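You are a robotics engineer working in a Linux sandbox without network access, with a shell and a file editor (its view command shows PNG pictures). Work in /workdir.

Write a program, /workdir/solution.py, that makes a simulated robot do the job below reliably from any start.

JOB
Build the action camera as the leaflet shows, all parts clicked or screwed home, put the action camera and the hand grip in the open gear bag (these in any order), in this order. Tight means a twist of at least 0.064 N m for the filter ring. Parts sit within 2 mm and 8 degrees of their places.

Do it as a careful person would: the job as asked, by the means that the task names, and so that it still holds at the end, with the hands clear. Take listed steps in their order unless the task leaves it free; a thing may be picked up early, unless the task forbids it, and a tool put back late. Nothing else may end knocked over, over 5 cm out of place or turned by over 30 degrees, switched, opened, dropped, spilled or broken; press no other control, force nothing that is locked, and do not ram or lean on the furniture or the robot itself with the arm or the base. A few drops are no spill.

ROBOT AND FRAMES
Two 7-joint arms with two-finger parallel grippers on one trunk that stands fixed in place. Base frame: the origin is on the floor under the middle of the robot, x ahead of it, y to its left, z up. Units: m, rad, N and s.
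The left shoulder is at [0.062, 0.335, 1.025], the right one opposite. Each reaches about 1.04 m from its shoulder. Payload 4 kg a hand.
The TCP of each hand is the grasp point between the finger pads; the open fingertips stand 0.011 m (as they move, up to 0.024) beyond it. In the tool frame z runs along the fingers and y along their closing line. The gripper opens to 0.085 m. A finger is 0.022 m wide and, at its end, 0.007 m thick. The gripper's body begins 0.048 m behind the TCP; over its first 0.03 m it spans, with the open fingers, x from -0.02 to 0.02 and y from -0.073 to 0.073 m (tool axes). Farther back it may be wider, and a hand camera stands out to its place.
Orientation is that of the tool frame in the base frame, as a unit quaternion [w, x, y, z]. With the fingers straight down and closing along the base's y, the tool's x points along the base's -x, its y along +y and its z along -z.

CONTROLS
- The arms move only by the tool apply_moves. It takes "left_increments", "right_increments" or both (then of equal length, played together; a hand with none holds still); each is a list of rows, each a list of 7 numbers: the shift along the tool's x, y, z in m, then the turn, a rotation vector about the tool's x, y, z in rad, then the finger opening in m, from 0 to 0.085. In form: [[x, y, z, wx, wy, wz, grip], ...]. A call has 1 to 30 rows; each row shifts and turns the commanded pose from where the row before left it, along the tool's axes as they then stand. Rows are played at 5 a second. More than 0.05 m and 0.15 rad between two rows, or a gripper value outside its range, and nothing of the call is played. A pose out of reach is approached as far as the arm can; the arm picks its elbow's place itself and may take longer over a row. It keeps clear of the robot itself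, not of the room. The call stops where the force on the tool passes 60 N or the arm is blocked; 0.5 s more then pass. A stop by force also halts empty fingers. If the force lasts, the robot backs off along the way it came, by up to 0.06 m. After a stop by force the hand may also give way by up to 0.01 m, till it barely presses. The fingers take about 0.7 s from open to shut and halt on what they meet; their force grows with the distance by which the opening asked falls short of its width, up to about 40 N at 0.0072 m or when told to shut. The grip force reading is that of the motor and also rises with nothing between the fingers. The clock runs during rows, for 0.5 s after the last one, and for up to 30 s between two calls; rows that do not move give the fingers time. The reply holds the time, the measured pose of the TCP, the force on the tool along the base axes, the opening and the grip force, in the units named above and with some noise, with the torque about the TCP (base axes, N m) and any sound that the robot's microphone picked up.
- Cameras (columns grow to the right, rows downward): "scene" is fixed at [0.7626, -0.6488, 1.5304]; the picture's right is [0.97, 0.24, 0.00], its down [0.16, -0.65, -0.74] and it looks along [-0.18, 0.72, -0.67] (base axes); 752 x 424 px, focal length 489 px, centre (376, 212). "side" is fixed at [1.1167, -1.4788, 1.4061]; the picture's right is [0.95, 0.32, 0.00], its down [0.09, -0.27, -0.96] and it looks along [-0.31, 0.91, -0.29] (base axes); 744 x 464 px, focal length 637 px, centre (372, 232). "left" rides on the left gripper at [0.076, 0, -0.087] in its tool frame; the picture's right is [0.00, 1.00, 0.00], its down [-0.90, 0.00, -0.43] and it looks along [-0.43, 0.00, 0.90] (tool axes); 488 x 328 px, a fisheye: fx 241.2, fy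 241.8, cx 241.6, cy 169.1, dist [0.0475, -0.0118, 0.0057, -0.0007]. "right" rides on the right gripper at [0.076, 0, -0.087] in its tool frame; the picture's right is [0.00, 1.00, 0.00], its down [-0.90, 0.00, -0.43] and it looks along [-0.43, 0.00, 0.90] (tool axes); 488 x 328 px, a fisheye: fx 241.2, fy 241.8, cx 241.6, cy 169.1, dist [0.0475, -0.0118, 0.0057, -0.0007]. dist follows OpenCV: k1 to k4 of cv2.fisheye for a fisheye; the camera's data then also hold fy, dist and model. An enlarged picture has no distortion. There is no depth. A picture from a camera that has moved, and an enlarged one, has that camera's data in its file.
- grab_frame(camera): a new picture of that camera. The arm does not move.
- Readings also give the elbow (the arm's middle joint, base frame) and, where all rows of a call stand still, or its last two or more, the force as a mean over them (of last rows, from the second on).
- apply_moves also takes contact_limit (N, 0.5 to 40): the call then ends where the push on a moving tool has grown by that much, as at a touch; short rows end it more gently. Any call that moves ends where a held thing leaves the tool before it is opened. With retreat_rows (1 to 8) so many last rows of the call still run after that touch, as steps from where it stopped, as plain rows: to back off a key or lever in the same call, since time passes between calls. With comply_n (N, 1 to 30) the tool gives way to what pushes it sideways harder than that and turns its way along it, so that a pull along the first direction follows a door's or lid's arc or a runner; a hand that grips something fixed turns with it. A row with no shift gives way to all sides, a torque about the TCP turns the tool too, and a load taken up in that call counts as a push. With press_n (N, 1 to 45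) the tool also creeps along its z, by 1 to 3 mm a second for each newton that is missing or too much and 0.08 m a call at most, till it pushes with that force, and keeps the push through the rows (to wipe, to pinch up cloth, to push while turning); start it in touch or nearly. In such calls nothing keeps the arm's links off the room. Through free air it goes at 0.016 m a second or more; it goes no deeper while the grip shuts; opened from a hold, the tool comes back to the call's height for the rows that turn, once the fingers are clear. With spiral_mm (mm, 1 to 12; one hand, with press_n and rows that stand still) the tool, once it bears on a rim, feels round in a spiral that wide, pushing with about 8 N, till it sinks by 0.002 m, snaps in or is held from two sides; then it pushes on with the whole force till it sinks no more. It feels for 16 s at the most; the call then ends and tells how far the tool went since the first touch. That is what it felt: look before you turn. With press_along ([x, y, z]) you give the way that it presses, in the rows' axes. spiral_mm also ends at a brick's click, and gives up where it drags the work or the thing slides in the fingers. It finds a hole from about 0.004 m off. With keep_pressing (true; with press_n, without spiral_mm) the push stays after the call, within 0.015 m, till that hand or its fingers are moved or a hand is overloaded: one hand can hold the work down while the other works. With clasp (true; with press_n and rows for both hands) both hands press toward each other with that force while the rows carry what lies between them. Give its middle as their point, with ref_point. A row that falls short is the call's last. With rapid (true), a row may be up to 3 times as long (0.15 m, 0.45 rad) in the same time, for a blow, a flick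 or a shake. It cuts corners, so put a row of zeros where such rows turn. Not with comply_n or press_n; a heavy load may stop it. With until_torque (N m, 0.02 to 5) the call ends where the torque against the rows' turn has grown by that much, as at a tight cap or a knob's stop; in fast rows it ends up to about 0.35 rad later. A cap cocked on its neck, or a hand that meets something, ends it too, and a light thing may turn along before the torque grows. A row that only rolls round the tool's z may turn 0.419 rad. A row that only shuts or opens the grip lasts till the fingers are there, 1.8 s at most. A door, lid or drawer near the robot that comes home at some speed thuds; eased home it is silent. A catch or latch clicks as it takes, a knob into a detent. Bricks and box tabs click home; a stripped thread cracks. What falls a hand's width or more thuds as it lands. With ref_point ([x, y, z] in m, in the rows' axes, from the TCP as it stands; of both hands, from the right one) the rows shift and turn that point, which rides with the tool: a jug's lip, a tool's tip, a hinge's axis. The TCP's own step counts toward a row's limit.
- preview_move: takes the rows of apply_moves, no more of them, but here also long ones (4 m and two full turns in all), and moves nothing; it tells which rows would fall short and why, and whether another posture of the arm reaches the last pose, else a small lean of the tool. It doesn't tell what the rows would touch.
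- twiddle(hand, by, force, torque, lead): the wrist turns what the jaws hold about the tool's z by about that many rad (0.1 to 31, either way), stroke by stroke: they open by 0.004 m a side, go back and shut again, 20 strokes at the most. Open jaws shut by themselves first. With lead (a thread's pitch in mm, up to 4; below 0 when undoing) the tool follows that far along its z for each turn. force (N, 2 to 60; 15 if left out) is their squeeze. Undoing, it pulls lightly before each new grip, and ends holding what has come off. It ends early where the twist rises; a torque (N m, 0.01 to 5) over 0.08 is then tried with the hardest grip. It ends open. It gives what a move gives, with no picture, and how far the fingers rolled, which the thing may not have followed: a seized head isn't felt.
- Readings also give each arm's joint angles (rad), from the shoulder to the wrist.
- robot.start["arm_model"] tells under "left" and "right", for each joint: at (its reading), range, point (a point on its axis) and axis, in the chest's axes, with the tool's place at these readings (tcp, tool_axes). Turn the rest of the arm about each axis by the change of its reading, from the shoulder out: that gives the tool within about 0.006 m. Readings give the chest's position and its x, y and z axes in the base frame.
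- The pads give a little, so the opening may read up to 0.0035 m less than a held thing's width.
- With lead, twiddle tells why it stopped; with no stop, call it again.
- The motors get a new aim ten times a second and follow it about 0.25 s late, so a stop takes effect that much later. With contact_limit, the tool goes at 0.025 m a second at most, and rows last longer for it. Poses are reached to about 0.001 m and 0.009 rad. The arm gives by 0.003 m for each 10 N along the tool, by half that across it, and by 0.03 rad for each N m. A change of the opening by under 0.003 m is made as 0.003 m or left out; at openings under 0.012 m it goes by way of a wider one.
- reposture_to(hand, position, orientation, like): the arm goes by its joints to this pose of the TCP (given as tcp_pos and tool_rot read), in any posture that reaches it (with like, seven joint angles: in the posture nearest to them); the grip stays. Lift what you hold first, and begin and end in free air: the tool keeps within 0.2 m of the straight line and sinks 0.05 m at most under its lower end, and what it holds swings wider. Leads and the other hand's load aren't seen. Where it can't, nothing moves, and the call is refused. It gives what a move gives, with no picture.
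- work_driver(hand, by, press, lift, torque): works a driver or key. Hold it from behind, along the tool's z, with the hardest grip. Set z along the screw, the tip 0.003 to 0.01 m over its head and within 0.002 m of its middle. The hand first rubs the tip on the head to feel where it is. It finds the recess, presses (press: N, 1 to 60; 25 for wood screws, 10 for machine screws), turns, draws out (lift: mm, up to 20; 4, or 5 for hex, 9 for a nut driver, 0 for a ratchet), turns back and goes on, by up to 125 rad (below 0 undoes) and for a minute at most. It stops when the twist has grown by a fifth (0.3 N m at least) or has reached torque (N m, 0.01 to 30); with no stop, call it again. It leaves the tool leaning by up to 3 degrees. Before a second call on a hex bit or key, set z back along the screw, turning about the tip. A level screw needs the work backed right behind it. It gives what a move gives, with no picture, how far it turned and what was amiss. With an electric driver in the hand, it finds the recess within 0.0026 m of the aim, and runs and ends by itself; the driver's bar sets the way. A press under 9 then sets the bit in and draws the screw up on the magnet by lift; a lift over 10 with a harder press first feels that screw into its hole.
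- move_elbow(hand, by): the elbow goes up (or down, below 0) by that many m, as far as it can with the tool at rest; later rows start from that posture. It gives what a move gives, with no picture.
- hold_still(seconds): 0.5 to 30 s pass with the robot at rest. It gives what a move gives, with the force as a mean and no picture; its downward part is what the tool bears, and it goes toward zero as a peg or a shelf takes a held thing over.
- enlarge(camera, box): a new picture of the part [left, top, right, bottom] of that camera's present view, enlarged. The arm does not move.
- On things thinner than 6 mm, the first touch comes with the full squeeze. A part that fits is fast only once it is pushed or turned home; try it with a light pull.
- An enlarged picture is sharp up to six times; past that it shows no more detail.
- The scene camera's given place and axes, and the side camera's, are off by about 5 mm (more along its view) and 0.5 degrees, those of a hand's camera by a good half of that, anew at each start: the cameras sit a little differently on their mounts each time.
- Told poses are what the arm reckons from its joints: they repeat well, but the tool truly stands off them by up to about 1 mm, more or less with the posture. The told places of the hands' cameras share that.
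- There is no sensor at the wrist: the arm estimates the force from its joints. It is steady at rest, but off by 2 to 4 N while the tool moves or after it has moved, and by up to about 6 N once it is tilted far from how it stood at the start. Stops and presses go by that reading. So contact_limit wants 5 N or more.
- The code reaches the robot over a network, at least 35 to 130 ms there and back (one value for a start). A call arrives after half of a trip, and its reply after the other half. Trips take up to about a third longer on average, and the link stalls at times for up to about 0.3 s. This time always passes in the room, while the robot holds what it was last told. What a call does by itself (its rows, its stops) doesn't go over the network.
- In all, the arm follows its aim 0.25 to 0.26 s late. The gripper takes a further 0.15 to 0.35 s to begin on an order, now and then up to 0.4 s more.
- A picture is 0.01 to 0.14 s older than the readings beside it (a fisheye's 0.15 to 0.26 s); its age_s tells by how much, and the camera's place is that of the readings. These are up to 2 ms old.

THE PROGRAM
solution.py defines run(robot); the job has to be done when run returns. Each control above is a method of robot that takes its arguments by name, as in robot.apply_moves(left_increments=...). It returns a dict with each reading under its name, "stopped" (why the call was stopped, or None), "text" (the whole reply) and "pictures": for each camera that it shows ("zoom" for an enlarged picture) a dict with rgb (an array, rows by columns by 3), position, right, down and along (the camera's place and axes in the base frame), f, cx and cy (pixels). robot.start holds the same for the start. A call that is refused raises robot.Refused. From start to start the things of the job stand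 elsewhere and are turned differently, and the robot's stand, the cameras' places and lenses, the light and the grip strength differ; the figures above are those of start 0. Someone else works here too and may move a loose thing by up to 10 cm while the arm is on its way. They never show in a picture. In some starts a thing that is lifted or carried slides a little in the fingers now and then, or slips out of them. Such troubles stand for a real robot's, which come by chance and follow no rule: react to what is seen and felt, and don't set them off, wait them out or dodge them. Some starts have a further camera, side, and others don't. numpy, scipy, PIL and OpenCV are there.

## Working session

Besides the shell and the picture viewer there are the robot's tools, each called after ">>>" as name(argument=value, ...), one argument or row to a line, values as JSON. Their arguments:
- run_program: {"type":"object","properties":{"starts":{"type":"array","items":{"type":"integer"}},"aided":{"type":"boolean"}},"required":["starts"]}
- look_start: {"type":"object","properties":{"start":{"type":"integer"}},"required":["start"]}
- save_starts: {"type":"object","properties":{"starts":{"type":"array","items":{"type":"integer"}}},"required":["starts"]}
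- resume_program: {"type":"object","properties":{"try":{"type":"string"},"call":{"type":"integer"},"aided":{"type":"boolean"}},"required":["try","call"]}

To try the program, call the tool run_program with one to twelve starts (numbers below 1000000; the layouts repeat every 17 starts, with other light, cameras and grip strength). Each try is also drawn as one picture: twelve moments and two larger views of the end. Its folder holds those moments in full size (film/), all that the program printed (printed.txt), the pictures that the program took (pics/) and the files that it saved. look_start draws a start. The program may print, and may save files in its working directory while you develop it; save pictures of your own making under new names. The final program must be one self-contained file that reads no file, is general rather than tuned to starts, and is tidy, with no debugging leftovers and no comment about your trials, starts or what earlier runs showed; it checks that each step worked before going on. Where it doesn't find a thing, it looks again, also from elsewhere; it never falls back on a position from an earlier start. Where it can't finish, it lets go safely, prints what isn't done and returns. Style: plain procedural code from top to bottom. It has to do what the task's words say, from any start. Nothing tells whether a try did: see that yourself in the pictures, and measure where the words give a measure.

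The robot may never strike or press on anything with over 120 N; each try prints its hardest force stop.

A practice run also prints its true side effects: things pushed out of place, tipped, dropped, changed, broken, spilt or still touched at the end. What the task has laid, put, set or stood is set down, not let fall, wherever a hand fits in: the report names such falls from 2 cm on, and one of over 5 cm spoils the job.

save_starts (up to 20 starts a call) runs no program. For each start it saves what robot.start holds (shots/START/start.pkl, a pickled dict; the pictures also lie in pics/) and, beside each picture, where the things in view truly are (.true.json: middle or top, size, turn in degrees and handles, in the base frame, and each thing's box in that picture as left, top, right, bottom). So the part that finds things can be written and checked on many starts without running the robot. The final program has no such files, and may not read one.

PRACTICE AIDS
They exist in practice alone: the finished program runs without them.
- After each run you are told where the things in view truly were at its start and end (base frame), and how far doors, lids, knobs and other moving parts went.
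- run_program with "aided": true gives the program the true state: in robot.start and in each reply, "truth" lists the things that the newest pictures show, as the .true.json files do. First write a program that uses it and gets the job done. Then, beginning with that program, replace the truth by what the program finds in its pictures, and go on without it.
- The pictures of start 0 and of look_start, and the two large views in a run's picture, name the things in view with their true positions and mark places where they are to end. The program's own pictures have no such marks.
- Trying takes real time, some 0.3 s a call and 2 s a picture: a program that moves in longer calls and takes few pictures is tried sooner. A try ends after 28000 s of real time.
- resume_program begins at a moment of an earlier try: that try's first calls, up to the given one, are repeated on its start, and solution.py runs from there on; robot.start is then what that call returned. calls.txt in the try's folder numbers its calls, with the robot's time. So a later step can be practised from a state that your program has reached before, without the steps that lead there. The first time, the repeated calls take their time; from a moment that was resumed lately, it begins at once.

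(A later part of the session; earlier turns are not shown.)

```bash
cd /workdir; wc -l src/*.py; cat src/a_geom.py src/b_shapes.py src/c_parts.py
```

```text
   92 src/a_geom.py
  135 src/b_shapes.py
   90 src/c_parts.py
   80 src/d_fit.py
  124 src/e_search.py
  121 src/f_find.py
  222 src/g_move.py
  255 src/h_look.py
  140 src/i_plan.py
  138 src/j_handle.py
  238 src/k_build.py
   95 src/l_job.py
 1730 total
from functools import cache
from itertools import product

import cv2
import numpy as np
from scipy.spatial import cKDTree
from scipy.spatial.transform import Rotation

MM = 0.001
UP = np.array([0.0, 0.0, 1.0])
HANDS = ("left", "right")
SHOULDER = {"left": np.array([0.062, 0.335, 1.025]), "right": np.array([0.062, -0.335, 1.025])}
UPPER_ARM, FOREARM, WRIST = 0.4208, 0.3143, 0.3095
OPEN = 0.085

state = {}


def shift(*xyz):
    pose = np.eye(4)
    pose[:3, 3] = np.ravel(xyz)
    return pose


def turn(*rotvec):
    pose = np.eye(4)
    pose[:3, :3] = cv2.Rodrigues(np.ravel(rotvec).astype(float))[0]
    return pose


def inverse(pose):
    return np.linalg.inv(pose)


def carry(pose, points):
    return points @ pose[:3, :3].T + pose[:3, 3]


def rotvec_of(pose):
    return Rotation.from_matrix(pose[:3, :3]).as_rotvec()


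def unit(v):
    return v / np.maximum(np.linalg.norm(v, axis=-1, keepdims=True), 1e-12)


def wrap(angle):
    return (angle + np.pi) % (2 * np.pi) - np.pi


def swing(a, b):
    """Rotation vector of the shortest turn from direction a to direction b."""
    axis = np.cross(a, b)
    return unit(axis) * np.arctan2(np.linalg.norm(axis), a @ b)


def fingers_down(yaw):
    return turn(0, 0, yaw) @ np.diag([-1.0, 1.0, -1.0, 1.0])


def lean_and_yaw(tool):
    lean = swing(-UP, tool[:3, 2])
    upright = turn(-lean) @ tool
    return lean, np.arctan2(-upright[0, 1], upright[1, 1])


def fingertip(opening):
    """How far the fingertips stand beyond the TCP."""
    return np.sqrt(0.05715**2 - (opening / 2 - 0.0055) ** 2) - 0.0326


def posture(hand, tool):
    """Stretch, bearing, downward wrist bend and wrist roll of the arm with its elbow up."""
    span = tool[:3, 3] - WRIST * tool[:3, 2] - SHOULDER[hand]
    stretch, bearing = np.linalg.norm(span), np.arctan2(span[1], span[0])
    inner = np.arccos(np.clip((stretch**2 + FOREARM**2 - UPPER_ARM**2) / (2 * stretch * FOREARM), -1, 1))
    slope = np.arcsin(span[2] / stretch) - inner
    outward = np.array([np.cos(bearing), np.sin(bearing), 0])
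    x, y, _ = (np.cos(slope) * outward + np.sin(slope) * UP) @ tool[:3, :3]
    return stretch, bearing, slope - np.arctan2(tool[2, 2], outward @ tool[:3, 2]), np.arctan2(y, x)


def between(hand, start, goal, step=0.04, twist=0.13):
    """Tool poses along a straight line; the wrist rolls the way that avoids its stop."""
    (lean0, yaw0), (lean1, yaw1) = lean_and_yaw(start), lean_and_yaw(goal)
    (_, bearing0, _, roll0), (_, bearing1, _, roll1) = posture(hand, start), posture(hand, goal)
    guess = roll1 - roll0 + bearing1 - bearing0
    yaw = guess + wrap(yaw1 - yaw0 - guess)
    way = goal[:3, 3] - start[:3, 3]
    count = int(max(np.linalg.norm(way) / step, np.hypot(yaw, np.linalg.norm(lean1 - lean0)) / twist)) + 1
    return [shift(start[:3, 3] + t * way) @ turn(lean0 + t * (lean1 - lean0)) @ fingers_down(yaw0 + t * yaw)
            for t in np.linspace(0, 1, count + 1)[1:]]


# ---------------------------------------------------------------- shapes
# A shape holds convex solids (rows of planes), edge samples (point, tangent, the normals of the two
# faces that meet there, 1 if seen only as an outline) and paint samples (point, normal, colour).

# Ranges of log(red / green), log(blue / green) and brightness, where the board's mat is neutral.
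COLOURS = {"dark": ((-0.15, 0.04), (0.0, 0.25), (0, 0.48)), "grey": ((-0.12, 0.0), (0.06, 0.2), (0.2, 1.1)),
           "white": ((-0.1, 0.02), (0.03, 0.2), (0.5, 9)), "blue": ((-0.8, 0.0), (0.24, 1.3), (0, 1.2)),
           "orange": ((0.3, 0.9), (-1.5, -0.1), (0.2, 9)), "teal": ((-2.5, -0.3), (-0.1, 0.3), (0.1, 9)),
           "red": ((0.45, 2.5), (-0.25, 0.25), (0.15, 9)), "yellow": ((0.15, 0.5), (-3, -0.8), (0.1, 9)),
           "pale": ((-0.05, 0.03), (-0.04, 0.05), (0.3, 9)), "wood": ((0.05, 0.22), (-0.5, -0.09), (0.3, 9))}


def oblong(length, width, cut=(0, 0), x=0.0, y=0.0):
    a, b = length / 2, width / 2
    half = [(a, -b), (a, b)] if not cut[0] else [(a - cut[0], -b), (a, cut[1] - b), (a, b - cut[1]), (a - cut[0], b)]
    return np.vstack([half, -np.array(half)]) + (x, y)


def circle(diameter, x=0.0, y=0.0, count=24):
    angle = np.arange(count) * 2 * np.pi / count
    return np.c_[np.cos(angle), np.sin(angle)] * diameter / 2 / np.cos(np.pi / count) + (x, y)


def edge_samples(a, b, normal_a, normal_b, spacing, outline_only=False):
    count = max(1, int(np.linalg.norm(b - a) / spacing))
    points = a + np.outer((np.arange(count) + 0.5) / count, b - a)
    return np.hstack([points * MM, np.tile([*unit(b - a), *normal_a, *normal_b, outline_only], (count, 1))])


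def paint_samples(corners, normal, colour, spacing):
    middle, sides = corners.mean(0), np.roll(corners, -1, 0) - corners
    count = int(np.linalg.norm(corners - middle, axis=1).max() / spacing)
    a, b = np.mgrid[-count:count + 1, -count:count + 1].reshape(2, -1, 1) * spacing
    points = middle + a * unit(sides[0]) + b * np.cross(normal, unit(sides[0]))
    inward = unit(np.cross(normal, sides))
    depth = (points @ inward.T - (corners * inward).sum(1)).min(1)
    points = points[depth >= min(depth.max() - 1e-6, spacing / 3)]
    return np.hstack([points * MM, np.tile([*normal, list(COLOURS).index(colour)], (len(points), 1))])


def block(outline, levels, colour="dark", spacing=2.0):
    """A convex upright solid. A level is a height, or a height and how far the outline is set in there."""
    outward = unit(np.roll(outline, -1, 0) - outline)[:, ::-1] * (1, -1)
    mitre = outward + np.roll(outward, 1, 0)
    mitre /= (mitre * outward).sum(1, keepdims=True)
    levels = [level if isinstance(level, tuple) else (level, 0) for level in levels]
    loops = [np.c_[outline - inset * mitre, np.full(len(outline), z)] for z, inset in levels]
    bands = [unit(np.cross(np.roll(a, -1, 0) - a, b - a)) for a, b in zip(loops, loops[1:])]
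    faces = [np.tile(-UP, (len(outline), 1)), *bands, np.tile(UP, (len(outline), 1))]
    edges = []
    paint = [paint_samples(loops[0][::-1], -UP, colour, 2 * spacing), paint_samples(loops[-1], UP, colour, 2 * spacing)]
    for i in range(len(outline)):
        j = (i + 1) % len(outline)
        for k, loop in enumerate(loops):
            edges.append(edge_samples(loop[i], loop[j], faces[k][i], faces[k + 1][i], spacing))
        for low, high, band in zip(loops, loops[1:], bands):
            if high[0, 2] - low[0, 2] > 1.5 * spacing:
                edges.append(edge_samples(low[j], high[j], band[i], band[j], spacing, len(outline) > 8))
                paint.append(paint_samples(np.array([low[i], low[j], high[j], high[i]]), band[i], colour, 3 * spacing))
    planes = [np.c_[band, (band * loop).sum(1) * MM] for band, loop in zip(bands, loops)]
    planes = np.vstack([*planes, [*-UP, -levels[0][0] * MM], [*UP, levels[-1][0] * MM]])
    return {"solids": [planes], "edges": np.vstack(edges), "paint": np.vstack(paint)}


def mark(outline, z, colour=None, spacing=2.0):
    """An outline drawn on an upward face; of two corners, a line."""
    corners = np.c_[outline, np.full(len(outline), z)]
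    ends = np.roll(corners, -1, 0) if len(corners) > 2 else corners[1:]
    edges = [edge_samples(a, b, UP, UP, spacing) for a, b in zip(corners, ends)]
    paint = paint_samples(corners, UP, colour, 2 * spacing) if colour else np.zeros((0, 7))
    return {"solids": [], "edges": np.vstack(edges), "paint": paint}


def moved(pose, shape):
    spin, edges, paint = pose[:3, :3].T, shape["edges"].copy(), shape["paint"].copy()
    edges[:, :3], paint[:, :3] = carry(pose, edges[:, :3]), carry(pose, paint[:, :3])
    edges[:, 3:12] = (edges[:, 3:12].reshape(-1, 3) @ spin).reshape(-1, 9)
    paint[:, 3:6] = paint[:, 3:6] @ spin
    solids = [np.c_[s[:, :3] @ spin, s[:, 3] + s[:, :3] @ spin @ pose[:3, 3]] for s in shape["solids"]]
    return {"solids": solids, "edges": edges, "paint": paint}


def joined(*shapes, overlap=3.0):
    """One shape of several; later paint covers the earlier paint that lies within overlap of it."""
    paint = shapes[0]["paint"]
    for shape in shapes[1:]:
        apart = cKDTree(shape["paint"][:, :3]).query(paint[:, :3])[0]
        paint = np.vstack([paint[apart > overlap * MM], shape["paint"]])
    return {"solids": [solid for shape in shapes for solid in shape["solids"]],
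            "edges": np.vstack([shape["edges"] for shape in shapes]), "paint": paint}


def crossing(points, ways, planes, margin=0.0):
    """At what shares of their ways the points enter and leave a solid that is grown by margin."""
    outside = points @ planes[:, :3].T - planes[:, 3] - margin
    rate = ways @ planes[:, :3].T
    share = -outside / np.where(rate == 0, 1e-12, rate)
    return np.where(rate < 0, share, 0).max(1).clip(0), np.where(rate >= 0, share, 1).min(1)


def hidden(points, eye, solids, margin=0.0):
    """Which points have a solid between them and the eye."""
    result = np.zeros(len(points), bool)
    for planes in solids:
        result |= np.less(*crossing(points, eye - points, planes, margin))
    return result


def exposed(shape):
    """The shape without the samples that can't be seen from above."""
    eyes = np.c_[circle(0.3, count=8), np.full(8, 0.2)]
    covered = {key: np.all([hidden(shape[key][:, :3], eye, shape["solids"], -0.15 * MM) for eye in eyes], 0)
               for key in ("edges", "paint")}
    return dict(shape, **{key: shape[key][~covered[key]] for key in covered})


def visible_edges(shape, eye):
    edges = shape["edges"]
    ray = unit(eye - edges[:, :3])
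    a, b = (ray * edges[:, 6:9]).sum(1), (ray * edges[:, 9:12]).sum(1)
    # Beside a face seen almost edge-on, only its outer border can be told.
    crease = np.minimum(a, b) > 0.06
    outline = (a * b < 0) & (np.maximum(a, b) > 0)
    edges = edges[outline | (crease & (edges[:, 12] == 0))]
    return edges[~hidden(edges[:, :3], eye, shape["solids"], -0.15 * MM)]


def points_of(shape):
    return np.vstack([shape["edges"][:, :3], shape["paint"][:, :3]])


def middle_of(shape):
    return (shape["edges"][:, :3].min(0) + shape["edges"][:, :3].max(0)) / 2


# ---------------------------------------------------------------- the things of the job
# Each stands on its origin. Their sizes are given in mm.

def line(a, b, z, spacing=2.0):
    return mark(np.array([a, b]), z, None, spacing)


def walls(height, *outlines):
    return [block(outline, [0, height], spacing=50)["solids"][0] for outline in outlines]


TABLE = 0.74
CASE = oblong(73.7, 47.7, (6.6, 4.4))
LENS_X, BATTERY_X, POST_X, SLOT_X = -15.5, 13.95, 20.0, 29.0

SHAPES = {
    "body": joined(
        dict(block(CASE, [0.7, 14]), solids=walls(13, oblong(33.7, 47.7, (6.6, 4.4), x=20), oblong(2.7, 39, x=-35.5),
                                                  oblong(60.5, 2.7, y=22.5), oblong(60.5, 2.7, y=-22.5))),
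        mark(oblong(8.64, 41.46, x=29.4), 13, "grey", 1.5), mark(oblong(3.04, 33.05, x=SLOT_X), 13, "dark", 1.5),
        line((-34.13, -13.8), (-34.13, 13.8), 14), *[line((x, -20.5), (x, 20.5), 13) for x in (3.2, 5.8, 22.17)],
        *[line((-34.13, 13.8 * side), (-16.8, 21.16 * side), 14) for side in (1, -1)],
        *[line((-16.8, 21.16 * side), (22, 21.16 * side), 14) for side in (1, -1)], overlap=2),
    "memory card": joined(block(oblong(2.15, 32), [0, 24], "blue", 1.0), *[
        moved(turn(0, 0, side) @ turn(0, np.pi / 2, 0), mark(oblong(9.4, 22.1, x=-16.3), 1.08, "pale", 1.0))
        for side in (0, np.pi)], overlap=1.9),
    "battery": joined(block(oblong(15, 40.6), [(0, 0.8), 0.8, 24], "orange", 1.5), mark(oblong(10.1, 24.1), 24.2, "white", 1.5), overlap=2),
    "lens module": joined(block(oblong(36.1, 41.1), [(0, 0.9), 0.9, 24], "grey"), block(circle(18.8), [24, 34.85, (36, 0.96)]),
                          mark(circle(14), 36.2, "blue")),
    "front cover": joined(block(oblong(74.1, 48.2, (6.8, 4.5)), [0, (17, 0.28)], "teal"), mark(circle(20.9, LENS_X), 17),
                          block(circle(5.45, POST_X, count=12), [17, 21.1, (22.1, 1)])),
    "filter ring": joined(block(circle(28.6), [0, (10, 0.35)], "white", 1.2), mark(circle(21), 9.9, "blue", 1.2), overlap=2),
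    "lens cap": block(circle(35.4), [0, 8.5, (10, 1.15)], "dark", 1.5),
    "shutter cap": joined(block(circle(13.57), [0, 7.74, (9, 1.19)], "red", 1.0),
                          moved(turn(np.pi, 0, 0), mark(circle(6.3), 0, "dark", 0.8)), overlap=0),
    "hand grip": joined(block(circle(33.3), [2, 19]), block(circle(33), [19, (60, 1.3)], "yellow"),
                        block(circle(33), [(60, 1.3), 80], "yellow"), block(circle(33.8), [80, 90, (93.8, 7)]),
                        block(circle(5.85, count=12), [93.8, 99], "white")),
    "holder": joined(block(oblong(13.7, 41.65), [0, 8.85], "wood"), mark(oblong(3.7, 33.7), 8.85)),
    "board": exposed(joined(dict(mark(oblong(560, 250), 0, "wood", 10), edges=np.zeros((0, 13))),
                            block(oblong(500, 190), [0, 9], "wood", 10), mark(oblong(490, 182), 9, "pale", 10), overlap=15)),
    "leaflet": moved(turn(np.pi / 3, 0, 0), joined(
        dict(mark(oblong(422, 304, y=154), 0, "pale", 10), solids=block(oblong(422, 304, y=154), [-4, 0], "pale", 50)["solids"]),
        *[line((-203, y), (203, y), 0, 10) for y in (98, 187, 274)],
        mark(oblong(106, 68, (8, 6), 100, 48), 0, "teal", 4), mark(circle(48, 78, 48), 0, "dark", 4),
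        mark(oblong(70, 24, x=-103, y=52), 0, "teal", 4), overlap=8)),
    "bag": dict(joined(block(oblong(161, 111), [0, (122, -3)], "pale", 6), *[
        moved(turn(np.pi / 2 * side, 0, 0), mark(oblong(150, 5, y=113 * side), -58, "orange", 3)) for side in (1, -1)]),
        solids=walls(125, oblong(170, 8, y=57), oblong(170, 8, y=-57), oblong(8, 120, x=82), oblong(8, 120, x=-82))
        + walls(1, oblong(160, 110))),
}
CARD_IN_HOLDER = joined(SHAPES["holder"], SHAPES["memory card"])
FURNITURE = ("board", "leaflet", "bag")
LOOSE = ("hand grip", "front cover", "body", "battery", "lens module", "filter ring", "memory card", "lens cap", "shutter cap")
ROUND = ("filter ring", "lens cap", "shutter cap", "hand grip")
# The turns about its upright after which a thing looks and fits the same.
SAME = {"memory card": 2, "battery": 2, "lens module": 2, "board": 2, "bag": 2}


def pads_shape(opening):
    """The two finger pads in the tool's frame."""
    arc = np.linspace(0, np.pi / 2, 5)
    corner = np.c_[6.07 + 4.9 * np.cos(arc), 4.9 * np.sin(arc) - 4.9]
    pad = block(np.vstack([(-10.97, -37.42), (10.97, -37.42), corner, corner[::-1] * (-1, 1)]), [0, 5.06, 6.61], "dark", 1.0)
    x, y, z = pad["edges"][:, :3].T / MM
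    pad["edges"] = pad["edges"][(y > -37.4) | (z > 5) | (abs(x) > 10.9)]
    pad = moved(shift(0, opening / 2 + 6.61 * MM, fingertip(opening)) @ turn(np.pi / 2, 0, 0), pad)
    return joined(pad, moved(turn(0, 0, np.pi), pad), overlap=0)


@cache
def fingers_shape(opening):
    """The pads, and what carries them."""
    half, tip = opening / 2 / MM, fingertip(opening) / MM
    links = np.float32([(half + 1, tip - 42), (half + 12, tip - 38), (half + 31, tip - 46),
                        (62 + half / 6, tip - 88 - min(half / 2, 12)), (62 + half / 6, -95), (8, -95)])
    finger = moved(turn(np.full(3, 2 * np.pi / 3**1.5)), joined(
        block(oblong(7.4, 33.5, x=half + 10.3, y=tip - 23.25), [-7.5, 7.5]),
        block(cv2.convexHull(links)[:, 0].astype(float), [-18, 18], spacing=3), overlap=0))
    return joined(pads_shape(opening), finger, moved(turn(0, 0, np.pi), finger), overlap=0)


PALM = joined(
    block(oblong(40, 74), [-104, -48], spacing=4), block(circle(76, count=12), [-330, -104], spacing=6),
    block(oblong(23, 33, x=-41.5), [-121, -85], spacing=3), block(oblong(44, 88, x=55), [-165, -141], spacing=5),
    block(oblong(40, 12, x=55), [-125, -104], spacing=4),
    moved(shift(0.0816, 0, -0.1) @ turn(0, -0.445, 0), block(oblong(24, 32), [-12, 12], spacing=3)), overlap=0)
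MOUNT = shift(0.076, 0, -0.087) @ turn(0, -0.445, 0) @ turn(0, 0, np.pi / 2)
```

```bash
cd /workdir; cat src/g_move.py src/h_look.py
```

```text
# ---------------------------------------------------------------- moving
# One hand works at a time, the other waits aside.

class Mishap(Exception):
    """A step didn't work out; it calls for a new look and another try."""


def ask(method, **arguments):
    reply = getattr(state["robot"], method)(**arguments)
    if "left_tcp_pos" in reply:
        state["reading"] = reply
    if any(line.startswith("heard") and "snap" in line for line in reply["text"].splitlines()):
        state["snapped"] = True
    return reply


def reading(name):
    return state["reading"][f"{state['hand']}_{name}"]


def tcp():
    return shift(reading("tcp_pos")) @ turn(Rotation.from_quat(np.roll(reading("tool_rot"), -1)).as_rotvec())


def aim():
    """Where the tool is told to be; it stands off that by a little, as the joints stick and slip."""
    return state["aim"][state["hand"]]


def raised(pose, height):
    return shift(0, 0, height) @ pose


def play(poses, **options):
    """One call that leads the tool through the poses; returns why it was stopped, or None."""
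    steps = [inverse(a) @ b for a, b in zip([aim(), *poses], poses)]
    rows = [[*step[:3, 3].tolist(), *rotvec_of(step).tolist(), float(state["opening"])] for step in steps]
    stopped = ask("apply_moves", **{state["hand"] + "_increments": rows}, **options)["stopped"]
    # The reading is trusted where it is far from the reckoning, and the more the longer the move was.
    error = inverse(poses[-1]) @ tcp()
    error = np.r_[error[:3, 3], rotvec_of(error)]
    trust = np.repeat([min(0.2 + 2.5 * sum(np.linalg.norm(step[:3, 3]) for step in steps), 1), 0.2], 3)
    state["aim"][state["hand"]] = poses[-1] @ motion(np.where(abs(error) > np.repeat([1.5 * MM, 0.015], 3), 1, trust) * error)
    return stopped


def follow(poses, **options):
    """Leads the tool through the poses; tells whether a touch ended the move. Where it is blocked, it backs off."""
    path = [aim(), *poses]
    for first in range(0, len(poses), 30):
        stopped = play(poses[first:first + 30], **options)
        check_hold()
        if stopped and "as much as was asked" in stopped:
            return True
        if stopped and "left the tool" in stopped:
            play([aim()] * 4)
            check_hold()
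            raise Mishap(f"the {state['held']} has shifted in the fingers")
        if stopped:
            reached = np.argmin([np.linalg.norm(pose[:3] - tcp()[:3]) for pose in path])
            play(between(state["hand"], aim(), path[max(reached - 2, 0)], 0.02))
            raise Mishap(stopped)
    return False


def held_pose():
    return tcp() @ state["grip"]


def lowered_load():
    """The pose in which the held thing would bear on what is straight below it."""
    return raised(held_pose(), -headroom(held_pose(), points_of(state["shapes"][state["held"]]), relief()))


def check_hold():
    name = state["held"]
    if name and reading("gripper_width") < max(state["width"] - 5 * MM, state["width"] / 2):
        state["at"][name], state["held"] = lowered_load(), None
        raise Mishap(f"the {name} slipped out of the fingers")


def straight(goal, step=0.03, **options):
    return follow(between(state["hand"], aim(), goal, step), **options)


def set_fingers(opening):
    state["opening"] = opening
    follow([aim()])


def settle(goal, tolerance=0.8 * MM):
    """Goes to the goal, and to it again from close by till the joints don't stick beside it."""
    straight(goal)
    for _ in range(5):
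        error = (inverse(goal) @ tcp())[:3, 3]
        if np.linalg.norm(error[:2]) < tolerance and abs(error[2]) < MM:
            return
        follow([raised(goal, 1.5 * MM) @ shift(MM, MM, 0), goal])


def grown(heights, margin):
    size = 2 * int(round(margin / CELL)) + 1
    return cv2.dilate(heights, cv2.getStructuringElement(cv2.MORPH_ELLIPSE, (size, size)))


@cache
def hand_points(*openings):
    return np.vstack([points_of(PALM), *[points_of(fingers_shape(opening)) for opening in openings]])


def headroom(pose, points, heights):
    """How far the lowest of the points stays above the map; below zero where they would strike it."""
    points = carry(pose, points)
    return (points[:, 2] - heights[cells_of(points)]).min()


def within_reach(tool):
    """The pose, leaned as far as it takes for the arm to reach it with its wrist bent."""
    for _ in range(40):
        stretch, bearing, bend, _ = posture(state["hand"], tool)
        if stretch < 0.726 and bend > 0.3:
            break
        lean = (0.02 if bend > 0.3 else -0.02) * np.array([np.sin(bearing), -np.cos(bearing), 0])
        tool = shift(tool[:3, 3]) @ turn(lean) @ shift(-tool[:3, 3]) @ tool
    return tool


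def parking():
    side = 1 if state["hand"] == "left" else -1
    return shift(0.33, 0.4 * side, 1.1) @ fingers_down(np.pi + 0.24 * side)


def unwind():
    """Lifts an arm whose wrist has flipped over, and brings it back into its usual posture."""
    swivel, bend, roll = reading("joint angles")[4:]
    if abs(swivel) < 2.2 and bend > 0 and abs(roll) < 2.95:
        return
    play(between(state["hand"], aim(), raised(aim(), 1.05 - aim()[2, 3])))
    quaternion = np.roll(Rotation.from_matrix(parking()[:3, :3]).as_quat(), 1)
    ask("reposture_to", hand=state["hand"], position=parking()[:3, 3].tolist(), orientation=quaternion.tolist(),
        like=[-0.24, 0.0, 0.0, 1.6, 0.0, 1.5, 0.0])
    state["aim"][state["hand"]] = tcp()


def low_route(line, points, heights):
    """The line, bent and lowered such that a load that slips out falls only a little, beside things and not off the table."""
    margins, points = room(~table_top()), thinned(points, 1500)
    share, across = np.linspace(0, np.pi, len(line)), np.cross(UP, (line[-1] - line[0])[:3, 3])
    routes = []
    for bow, wave in square(0.6, 0.15):
        route = np.array(line)
        route[:, :3, 3] += np.outer(bow * np.sin(share) + wave / 2 * np.sin(2 * share), across)
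        route[1:, 2, 3] -= [headroom(pose, points, heights) for pose in route[1:]]
        places = (route @ state["grip"])[:, :3, 3]
        risk = 1 + 50 * (places[:, 2] - TABLE) + 6 * (heights[cells_of(places)] > TABLE + 0.02)
        risk += 40 * (0.12 - margins[cells_of(places)]).clip(0)
        risk += [200 * max(posture(state["hand"], pose)[0] - 0.72, 0) for pose in route]
        routes.append((risk[1:] @ np.linalg.norm(np.diff(route[:, :3, 3], axis=0), axis=1), route))
    return min(routes, key=lambda route: route[0])[1]


def travel(goal, opening=None):
    """Goes to the goal, and on the way rises just enough to pass over what stands there."""
    unwind()
    hand, start = state["hand"], aim()
    opening = state["opening"] if opening is None else opening
    points, heights = hand_points(round(reading("gripper_width"), 3)), grown(relief(), 0.016)
    line = [start, *map(within_reach, between(hand, start, goal, 0.02))]
    if state["held"]:
        points = np.vstack([points, carry(state["grip"], points_of(state["shapes"][state["held"]]))])
        line = low_route(line, points, heights)
    else:
        points = np.vstack([points, hand_points(opening)])
    levels = np.array([pose[2, 3] + max(0.012 - headroom(pose, points, heights), 0) for pose in line])
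    path = [start]
    for i, pose in enumerate(line):
        path += between(hand, path[-1], within_reach(raised(pose, levels[max(i - 2, 0):i + 3].max() - pose[2, 3])))
    state["opening"] = opening
    follow([*path[1:], path[-1], *between(hand, path[-1], goal, 0.02), goal])
    if np.linalg.norm((tcp() - goal)[:3, 3]) > 4 * MM:
        straight(goal)
    if np.linalg.norm((tcp() - goal)[:3, 3]) > 8 * MM or np.linalg.norm(rotvec_of(inverse(goal) @ tcp())) > 0.06:
        raise Mishap("the arm fell short")


def use(hand):
    if hand != state["hand"]:
        travel(parking(), OPEN)
        state["hand"] = hand


def backward():
    """The level direction from the board toward the wall."""
    board = state["at"]["board"]
    return board[:3, 1] * np.sign(board[:3, 1] @ board[:3, 3])


def strain(hand, tool):
    """How awkward a pose is for an arm; infinite where it is out of reach or near the shelf behind the board."""
    stretch, _, bend, roll = posture(hand, tool)
    lean = np.arccos(np.clip(-tool[2, 2], -1, 1))
    if not (0.3 < stretch < 0.725 and 0.35 < bend < 1.95 and abs(roll) < 2.4 and lean < 1.05):
        return np.inf
    wrist = tool[:3, 3] - WRIST * tool[:3, 2] - state["at"]["board"][:3, 3]
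    if wrist[2] > 0.56 and wrist @ backward() > 0.1:
        return np.inf
    return 15 * max(stretch - 0.63, 0) + 2 * max(0.55 - bend, 0) + 0.05 * roll**2 + lean**2


def push():
    """The force with which the tool presses along its fingers."""
    return -tcp()[:3, 2] @ reading("ft_force")


def ease_off(idle):
    """Backs off till the tool presses no more than it did in free air."""
    for _ in range(6):
        if push() < idle + 2.5:
            return
        follow([aim() @ shift(0, 0, -0.3 * MM * (push() - idle))] * 2)


# ---------------------------------------------------------------- looking

# The share of its edges that a thing shows at least where it has been found.
FOUND = 0.45


def told_camera(shot):
    pose = shift(shot["position"])
    pose[:3, :3] = Rotation.from_matrix(np.transpose([shot["right"], shot["down"], shot["along"]])).as_matrix()
    return pose


def photograph(target, radius):
    """An enlarged picture by the working hand of what lies within radius of the target."""
    hand = state["hand"]
    lens = state["robot"].start["pictures"][hand]
    ray = carry(inverse(tcp() @ MOUNT), target)
    angle = np.arccos(unit(ray)[2])
    middle = (lens["cx"], lens["cy"]) + lens["f"] * (angle + lens["dist"][0] * angle**3) * unit(ray[:2])
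    half = int(np.clip(lens["f"] * radius / np.linalg.norm(ray), 41, 160))
    middle = np.clip(middle, half, np.subtract(lens["rgb"].shape[1::-1], half)).astype(int)
    shot = ask("enlarge", camera=hand, box=np.r_[middle - half, middle + half].tolist())["pictures"]["zoom"]
    image = cv2.GaussianBlur(shot["rgb"].astype(np.float32), (0, 0), 0.7) / state["tint"].get(hand, np.float32(1))
    tool = shift(-state["offset"][hand]) @ told_camera(shot) @ inverse(MOUNT)
    blinds = moved(tool, fingers_shape(round(reading("gripper_width"), 4)))["solids"]
    return masked({"hand": hand, "tool": tool, "f": shot["f"], "centre": np.array([shot["cx"], shot["cy"]]) - 0.5,
                   "image": image, "blinds": blinds, "free": np.ones(image.shape[:2], bool)}, blinds, 1.5 * MM)


def past_load(picture):
    """The picture without what the hand holds."""
    if not state["held"]:
        return picture
    solids = moved(picture["tool"] @ state["grip"], state["shapes"][state["held"]])["solids"]
    return masked(dict(picture, blinds=picture["blinds"] + solids), solids, 1.5 * MM)


def viewpoint(hand, target, distance, lean, roll=0.0, slant=0.24):
    """The tool pose from which the camera sees the target at this distance, slanted from the fingers' line."""
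    x, y, _ = target - SHOULDER[hand]
    eye = MOUNT[:3, 3] + distance * np.array([-np.sin(slant), 0, np.cos(slant)])
    return shift(target) @ turn(0, 0, np.arctan2(y, x)) @ turn(0, -lean, 0) @ fingers_down(np.pi + roll) @ shift(-eye)


def solids_but(*names):
    return [solid for name in state["at"] if name not in names for solid in placed(name)["solids"]]


def look_at(name, distance, radius, slant=0.24, across=None):
    """A picture of a thing from a pose with a clear view of it; with across, from that direction or its opposite."""
    shape = placed(name)
    target, points = middle_of(shape), thinned(shape["edges"], 60)[:, :3]
    others, heights = solids_but(name, "board"), grown(relief(), 0.016)
    options = []
    for hand in [state["hand"]] if state["held"] else HANDS:
        for lean in np.arange(0, 0.8, 0.15):
            for roll in np.arange(-2.1, 2.2, 0.7):
                tool = viewpoint(hand, target, distance, lean, roll, slant)
                tool = raised(tool, max(0.02 - headroom(tool, hand_points(OPEN), heights), 0))
                eye = carry(tool, MOUNT[:3, 3])
                cost = strain(hand, tool) + 0.5 * (hand != state["hand"]) + 10 * hidden(points, eye, others).mean()
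                options.append((cost - (0 if across is None else 8 * abs(across @ unit(eye - target))), hand, tool))
    _, hand, tool = min(options, key=lambda option: option[0])
    use(hand)
    travel(tool)
    return past_load(photograph(target, radius))


def tint_of(images):
    """The colour in which a camera shows the board's mat, which is the coolest of what is bright and wide."""
    colours = np.vstack([image.reshape(-1, 3)[::7] for image in images]) + 8
    colours = colours[(colours[:, 1] > np.percentile(colours[:, 1], 55)) & (colours.max(1) < 255)]
    coolness = colours[:, 2] / colours[:, 0]
    low, high = np.percentile(coolness, (70, 90))
    tint = colours[(coolness > low) & (coolness < high)].mean(0) - 8
    return np.float32(tint / tint[1])


def overview():
    """Pictures that together show the whole work place."""
    pictures = []
    for hand in sorted(HANDS, key=lambda hand: hand != state["hand"]):
        use(hand)
        near, far = (0.13, 0.22) if hand == "left" else (-0.13, -0.13)
        for target, distance, lean in (((0.42, near, 0.76), 0.4, 0.24), ((0.68, far, 0.76), 0.43, 0.55)):
            travel(viewpoint(hand, np.array(target), distance, lean), OPEN)
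            pictures.append(photograph(np.array(target), 0.54 * distance))
        if hand not in state["tint"]:
            state["tint"][hand] = tint_of([picture["image"] for picture in pictures[-2:]])
            for picture in pictures[-2:]:
                picture["image"] /= state["tint"][hand]
    return pictures


def same_way_up(name, pose, known):
    """Where the way up of a part was found by feel, it is kept, since the part looks the same from both ends."""
    return overturned(name, pose) if name in state["felt"] and pose[:3, 2] @ known[:3, 2] < -0.7 else pose


def draw_map(pictures, names):
    """Puts the furniture and these loose things on the map; what isn't clearly seen stays where it was last known."""
    for name in FURNITURE:
        board = [] if name == "board" else placed("board")["solids"]
        pose, score = find_furniture(name, [masked(picture, board, 2 * MM) for picture in pictures])
        if score > 0.12:
            state["at"][name] = pose
        elif name not in state["at"]:
            raise Mishap(f"the {name} isn't to be seen")
        if name != "board":
            pictures = [masked(picture, placed(name)["solids"], 2 * MM) for picture in pictures]
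    for name in names:
        pose, score = find_part(name, pictures)
        if score > (0.25 if name in state["at"] else 0.12):
            state["at"][name] = same_way_up(name, pose, state["at"].get(name, pose))
        if score > 0.25:
            pictures = [masked(picture, placed(name)["solids"], MM) for picture in pictures]


def calibrate():
    """Finds how the working hand's camera truly sits, from the finger pads at several openings."""
    hand, sights = state["hand"], []
    spots = carry(state["at"]["board"], np.c_[square(0.2, 0.05) * (1, 0), np.full(81, 9 * MM)])
    spot = min(spots, key=lambda spot: abs(np.linalg.norm(spot - SHOULDER[hand]) - 0.6))
    travel(within_reach(viewpoint(hand, spot, 0.29, 0, slant=0.6)))
    for opening in (0.012, 0.035, 0.06, OPEN):
        set_fingers(opening)
        ask("hold_still", seconds=0.8)
        picture = photograph(tcp()[:3, 3], max(opening / 2 + 0.022, 0.03))
        sights.append((pads_shape(reading("gripper_width")),
                       dict(picture, tool=np.eye(4), blinds=[], free=np.ones_like(picture["free"]),
                            colours=np.full((len(COLOURS), *picture["free"].shape), 0.4, np.float32))))
    pads, picture = sights[1]
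    starts = np.array([shift(MOUNT[:3, :3] @ (x, y, z)) for x, y in square(7.5 * MM, 1.5 * MM) for z in (-5 * MM, 0, 5 * MM)])
    mount = inverse(search(pads, starts, [picture], MM, np.array([2, 2, 4, 10, 10, 10]) * MM)[0]) @ MOUNT
    prior = np.diag(1 / np.repeat([0.004, 0.006], 3) ** 2)
    for blur in (3, 2, 2, 1.5, 1.5, 1, 1, 1, 1):
        state["mount"][hand], lever, off = mount, -adjoint(mount), inverse(MOUNT) @ mount
        normals, pulls, _ = zip(*[edge_terms(pads, np.eye(4), picture, blur) for pads, picture in sights])
        mount = mount @ motion(np.linalg.solve(lever.T @ sum(normals) @ lever + prior,
                                               lever.T @ sum(pulls) - prior @ np.r_[off[:3, 3], rotvec_of(off)]))


def survey():
    """Maps all that lies about."""
    pictures = overview()
    for hand in sorted(set(HANDS) - set(state["calibrated"]), key=lambda hand: hand != state["hand"]):
        if not state["calibrated"]:
            draw_map(pictures, ["hand grip"])
        use(hand)
        calibrate()
        state["calibrated"].append(hand)
    draw_map(pictures, [name for name in LOOSE if name not in (*state["fitted"], *state["packed"])])


def radius_of(name):
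    return np.ptp(state["shapes"][name]["edges"][:, :3], axis=0).max() / 2


def sighting(name, picture, reach=4 * MM, sure=None):
    """The pose of a thing whose place is known to within reach, or as sure as given, and the share of its edges that show."""
    shape, pose = state["shapes"][name], state["at"][name]
    level = abs(pose[2, :3]).max() > 0.999
    up, tilt = (pose[2, :3].round(), 0.003) if level else (pose[2, :3], 0.05)
    spin = 0.001 if name in ROUND and up[2] == 1 else 0.1
    doubt = np.array([sure, sure, sure, tilt, tilt, sure / 0.05] if sure else [2 * MM, 2 * MM, MM, tilt, tilt, spin])
    if not sure:
        drop = pose[2, 3] - ground()[cells_of(pose[:3, 3])]
        drop = drop if level and up[2] == 1 and abs(drop) < 3 * MM else 0
        starts = np.array([shift(x, y, -drop) @ pose for x, y in square(reach, 2 * MM)])
        pose = search(shape, starts, [picture], 1.5 * MM, doubt * (1, 1, 1, 1, 1, 2), 6)[0]
    pose = nudged(pose[None], np.r_[0, 0, 0, swing(pose[:3, :3] @ up, UP)][None], middle_of(shape))[0]
    return refine(shape, pose, picture, doubt, solids_but(name, "board"))


def measure(name, picture, reach=4 * MM, sure=None):
    """Corrects the place of a thing; tells whether it shows there."""
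    pose, share = sighting(name, picture, reach, sure)
    if share >= FOUND:
        state["at"][name] = pose
    return share >= FOUND


def measure_grip(picture):
    """Corrects where the held thing sits in the fingers; tells whether it shows there."""
    name, known = state["held"], state["grip"]
    shape, picture = state["shapes"][name], dict(picture, tool=np.eye(4), blinds=fingers_shape(round(reading("gripper_width"), 4))["solids"])
    doubt = np.array([1.5 * MM, 0.3 * MM, 0.7 * MM, 0.004, 0.02, 0.004])
    pose, share = refine(shape, known, picture, doubt)
    steps = np.array([(x, 0, z, 0, pitch, 0) for x, z in square(9 * MM, 3 * MM) for pitch in np.arange(-0.45, 0.5, 0.15)])
    starts = nudged(np.tile(known, (len(steps), 1, 1)), steps, middle_of(shape))
    slid = search(shape, starts, [picture], 2 * MM, np.array([4 * MM, 0.5 * MM, 4 * MM, 0, 0.2, 0]), 6)[0]
    slid, slid_share = refine(shape, slid, picture, doubt)
    if max(share, slid_share) >= 0.3:
        state["grip"] = slid if slid_share > share + 0.05 + 12 * np.linalg.norm((slid - pose)[:3, 3]) else pose
    return max(share, slid_share) >= 0.3


def resting_pose(name, picture):
    """How a thing lies flat near its mapped place, and the share of its edges that show."""
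    shape, floor = state["shapes"][name], ground()
    places = middle_of(placed(name))[:2] + square(9 * MM, 3 * MM)
    starts = np.vstack([spread(name, rest, places, floor, 0.2) for rest in rests(name)])
    pose = search(shape, starts, [picture], 2 * MM, FLAT * 0.3, 8)[0]
    return refine(shape, pose, picture, np.array([2 * MM, 2 * MM, 0.5 * MM, 0.003, 0.003, 0.1]), solids_but(name, "board"))


def tumbled_pose(name, pictures):
    """How a thing lies near its mapped place, be it askew, on top of something or sunk into it."""
    shape, tolerance = state["shapes"][name], max(radius_of(name) / 4.5, 2.5 * MM)
    centred = shift(-middle_of(shape))
    spins = [turn(0, 0, yaw) @ turn(rotvec_of(rest)) for rest in rests(name) for yaw in np.arange(0, 6.2, 0.3)]
    spins += [turn(spin) for spin in Rotation.random(150 if name in ROUND else 600, 0).as_rotvec()]
    places = middle_of(placed(name))[:2] + square(0.015, 1.3 * tolerance)
    starts, heights, floor = [], relief(name), ground()[cells_of(places)]
    for spin in spins:
        points = carry(spin @ centred, thinned(shape["edges"], 80)[:, :3])
        low, high = floor - points[:, 2].min(), (heights[cells_of(places[:, None] + points[:, :2])] - points[:, 2]).max(1)
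        spots = np.vstack([np.c_[places, high], np.c_[places, low + 2 * MM][high > low + 5 * MM]])
        starts.append(np.tile(spin @ centred, (len(spots), 1, 1)))
        starts[-1][:, :3, 3] += spots
    return search(shape, with_mapped(name, np.vstack(starts)), pictures, tolerance, np.repeat([0.012, 0.6], 3), 24)[0]


def in_its_colours(name, pose, picture):
    paint, view = thinned(state["shapes"][name]["paint"], 200), inverse(camera_of(picture)) @ pose
    paint = paint[((inverse(view)[:3, 3] - paint[:, :3]) * paint[:, 3:6]).sum(1) > 0]
    agreement, within, _ = look_up(picture, colour_maps(picture), lambda x, y: paint[:, 6].astype(int), view[None], paint[:, :3])
    return (agreement * within).sum() > 0.1 * within.sum()


def locate(name):
    """Finds from close by how a thing lies; where it isn't in its place, looks for it round about."""
    if name not in state["at"]:
        raise Mishap(f"the {name} isn't to be seen")
    for _ in range(2):
        known, radius = state["at"][name], radius_of(name) + 0.022
        pictures = [look_at(name, 0.21, radius)]
        pose, share = resting_pose(name, pictures[0])
        if share < 0.7 or min(pose[2, 2], known[2, 2]) < 0.99 or not in_its_colours(name, pose, pictures[0]):
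            # How a thing leans, and which end of a lying one is its top, shows only from the sides.
            across = unit(np.cross(UP, pose[:3, 2] + 0.1 * pose[:3, 0]))
            pictures += [look_at(name, 0.19, radius, 0.55, way) for way in (across, np.cross(UP, across))]
            state["at"][name] = tumbled_pose(name, pictures)
            poses, shares = zip(*[sighting(name, picture, 2 * MM) for picture in pictures])
            pose, share = poses[np.argmax(shares)], np.mean(shares)
        if share >= FOUND and any(in_its_colours(name, pose, picture) for picture in pictures):
            state["at"][name] = same_way_up(name, pose, known)
            return
        state["at"][name] = known
        picture = masked(look_at(name, 0.32, 0.17), solids_but(name, "board", "body"), MM)
        state["at"][name] = same_way_up(name, find_part(name, [picture])[0], known)
    del state["at"][name]
    raise Mishap(f"the {name} isn't where it was seen")
```

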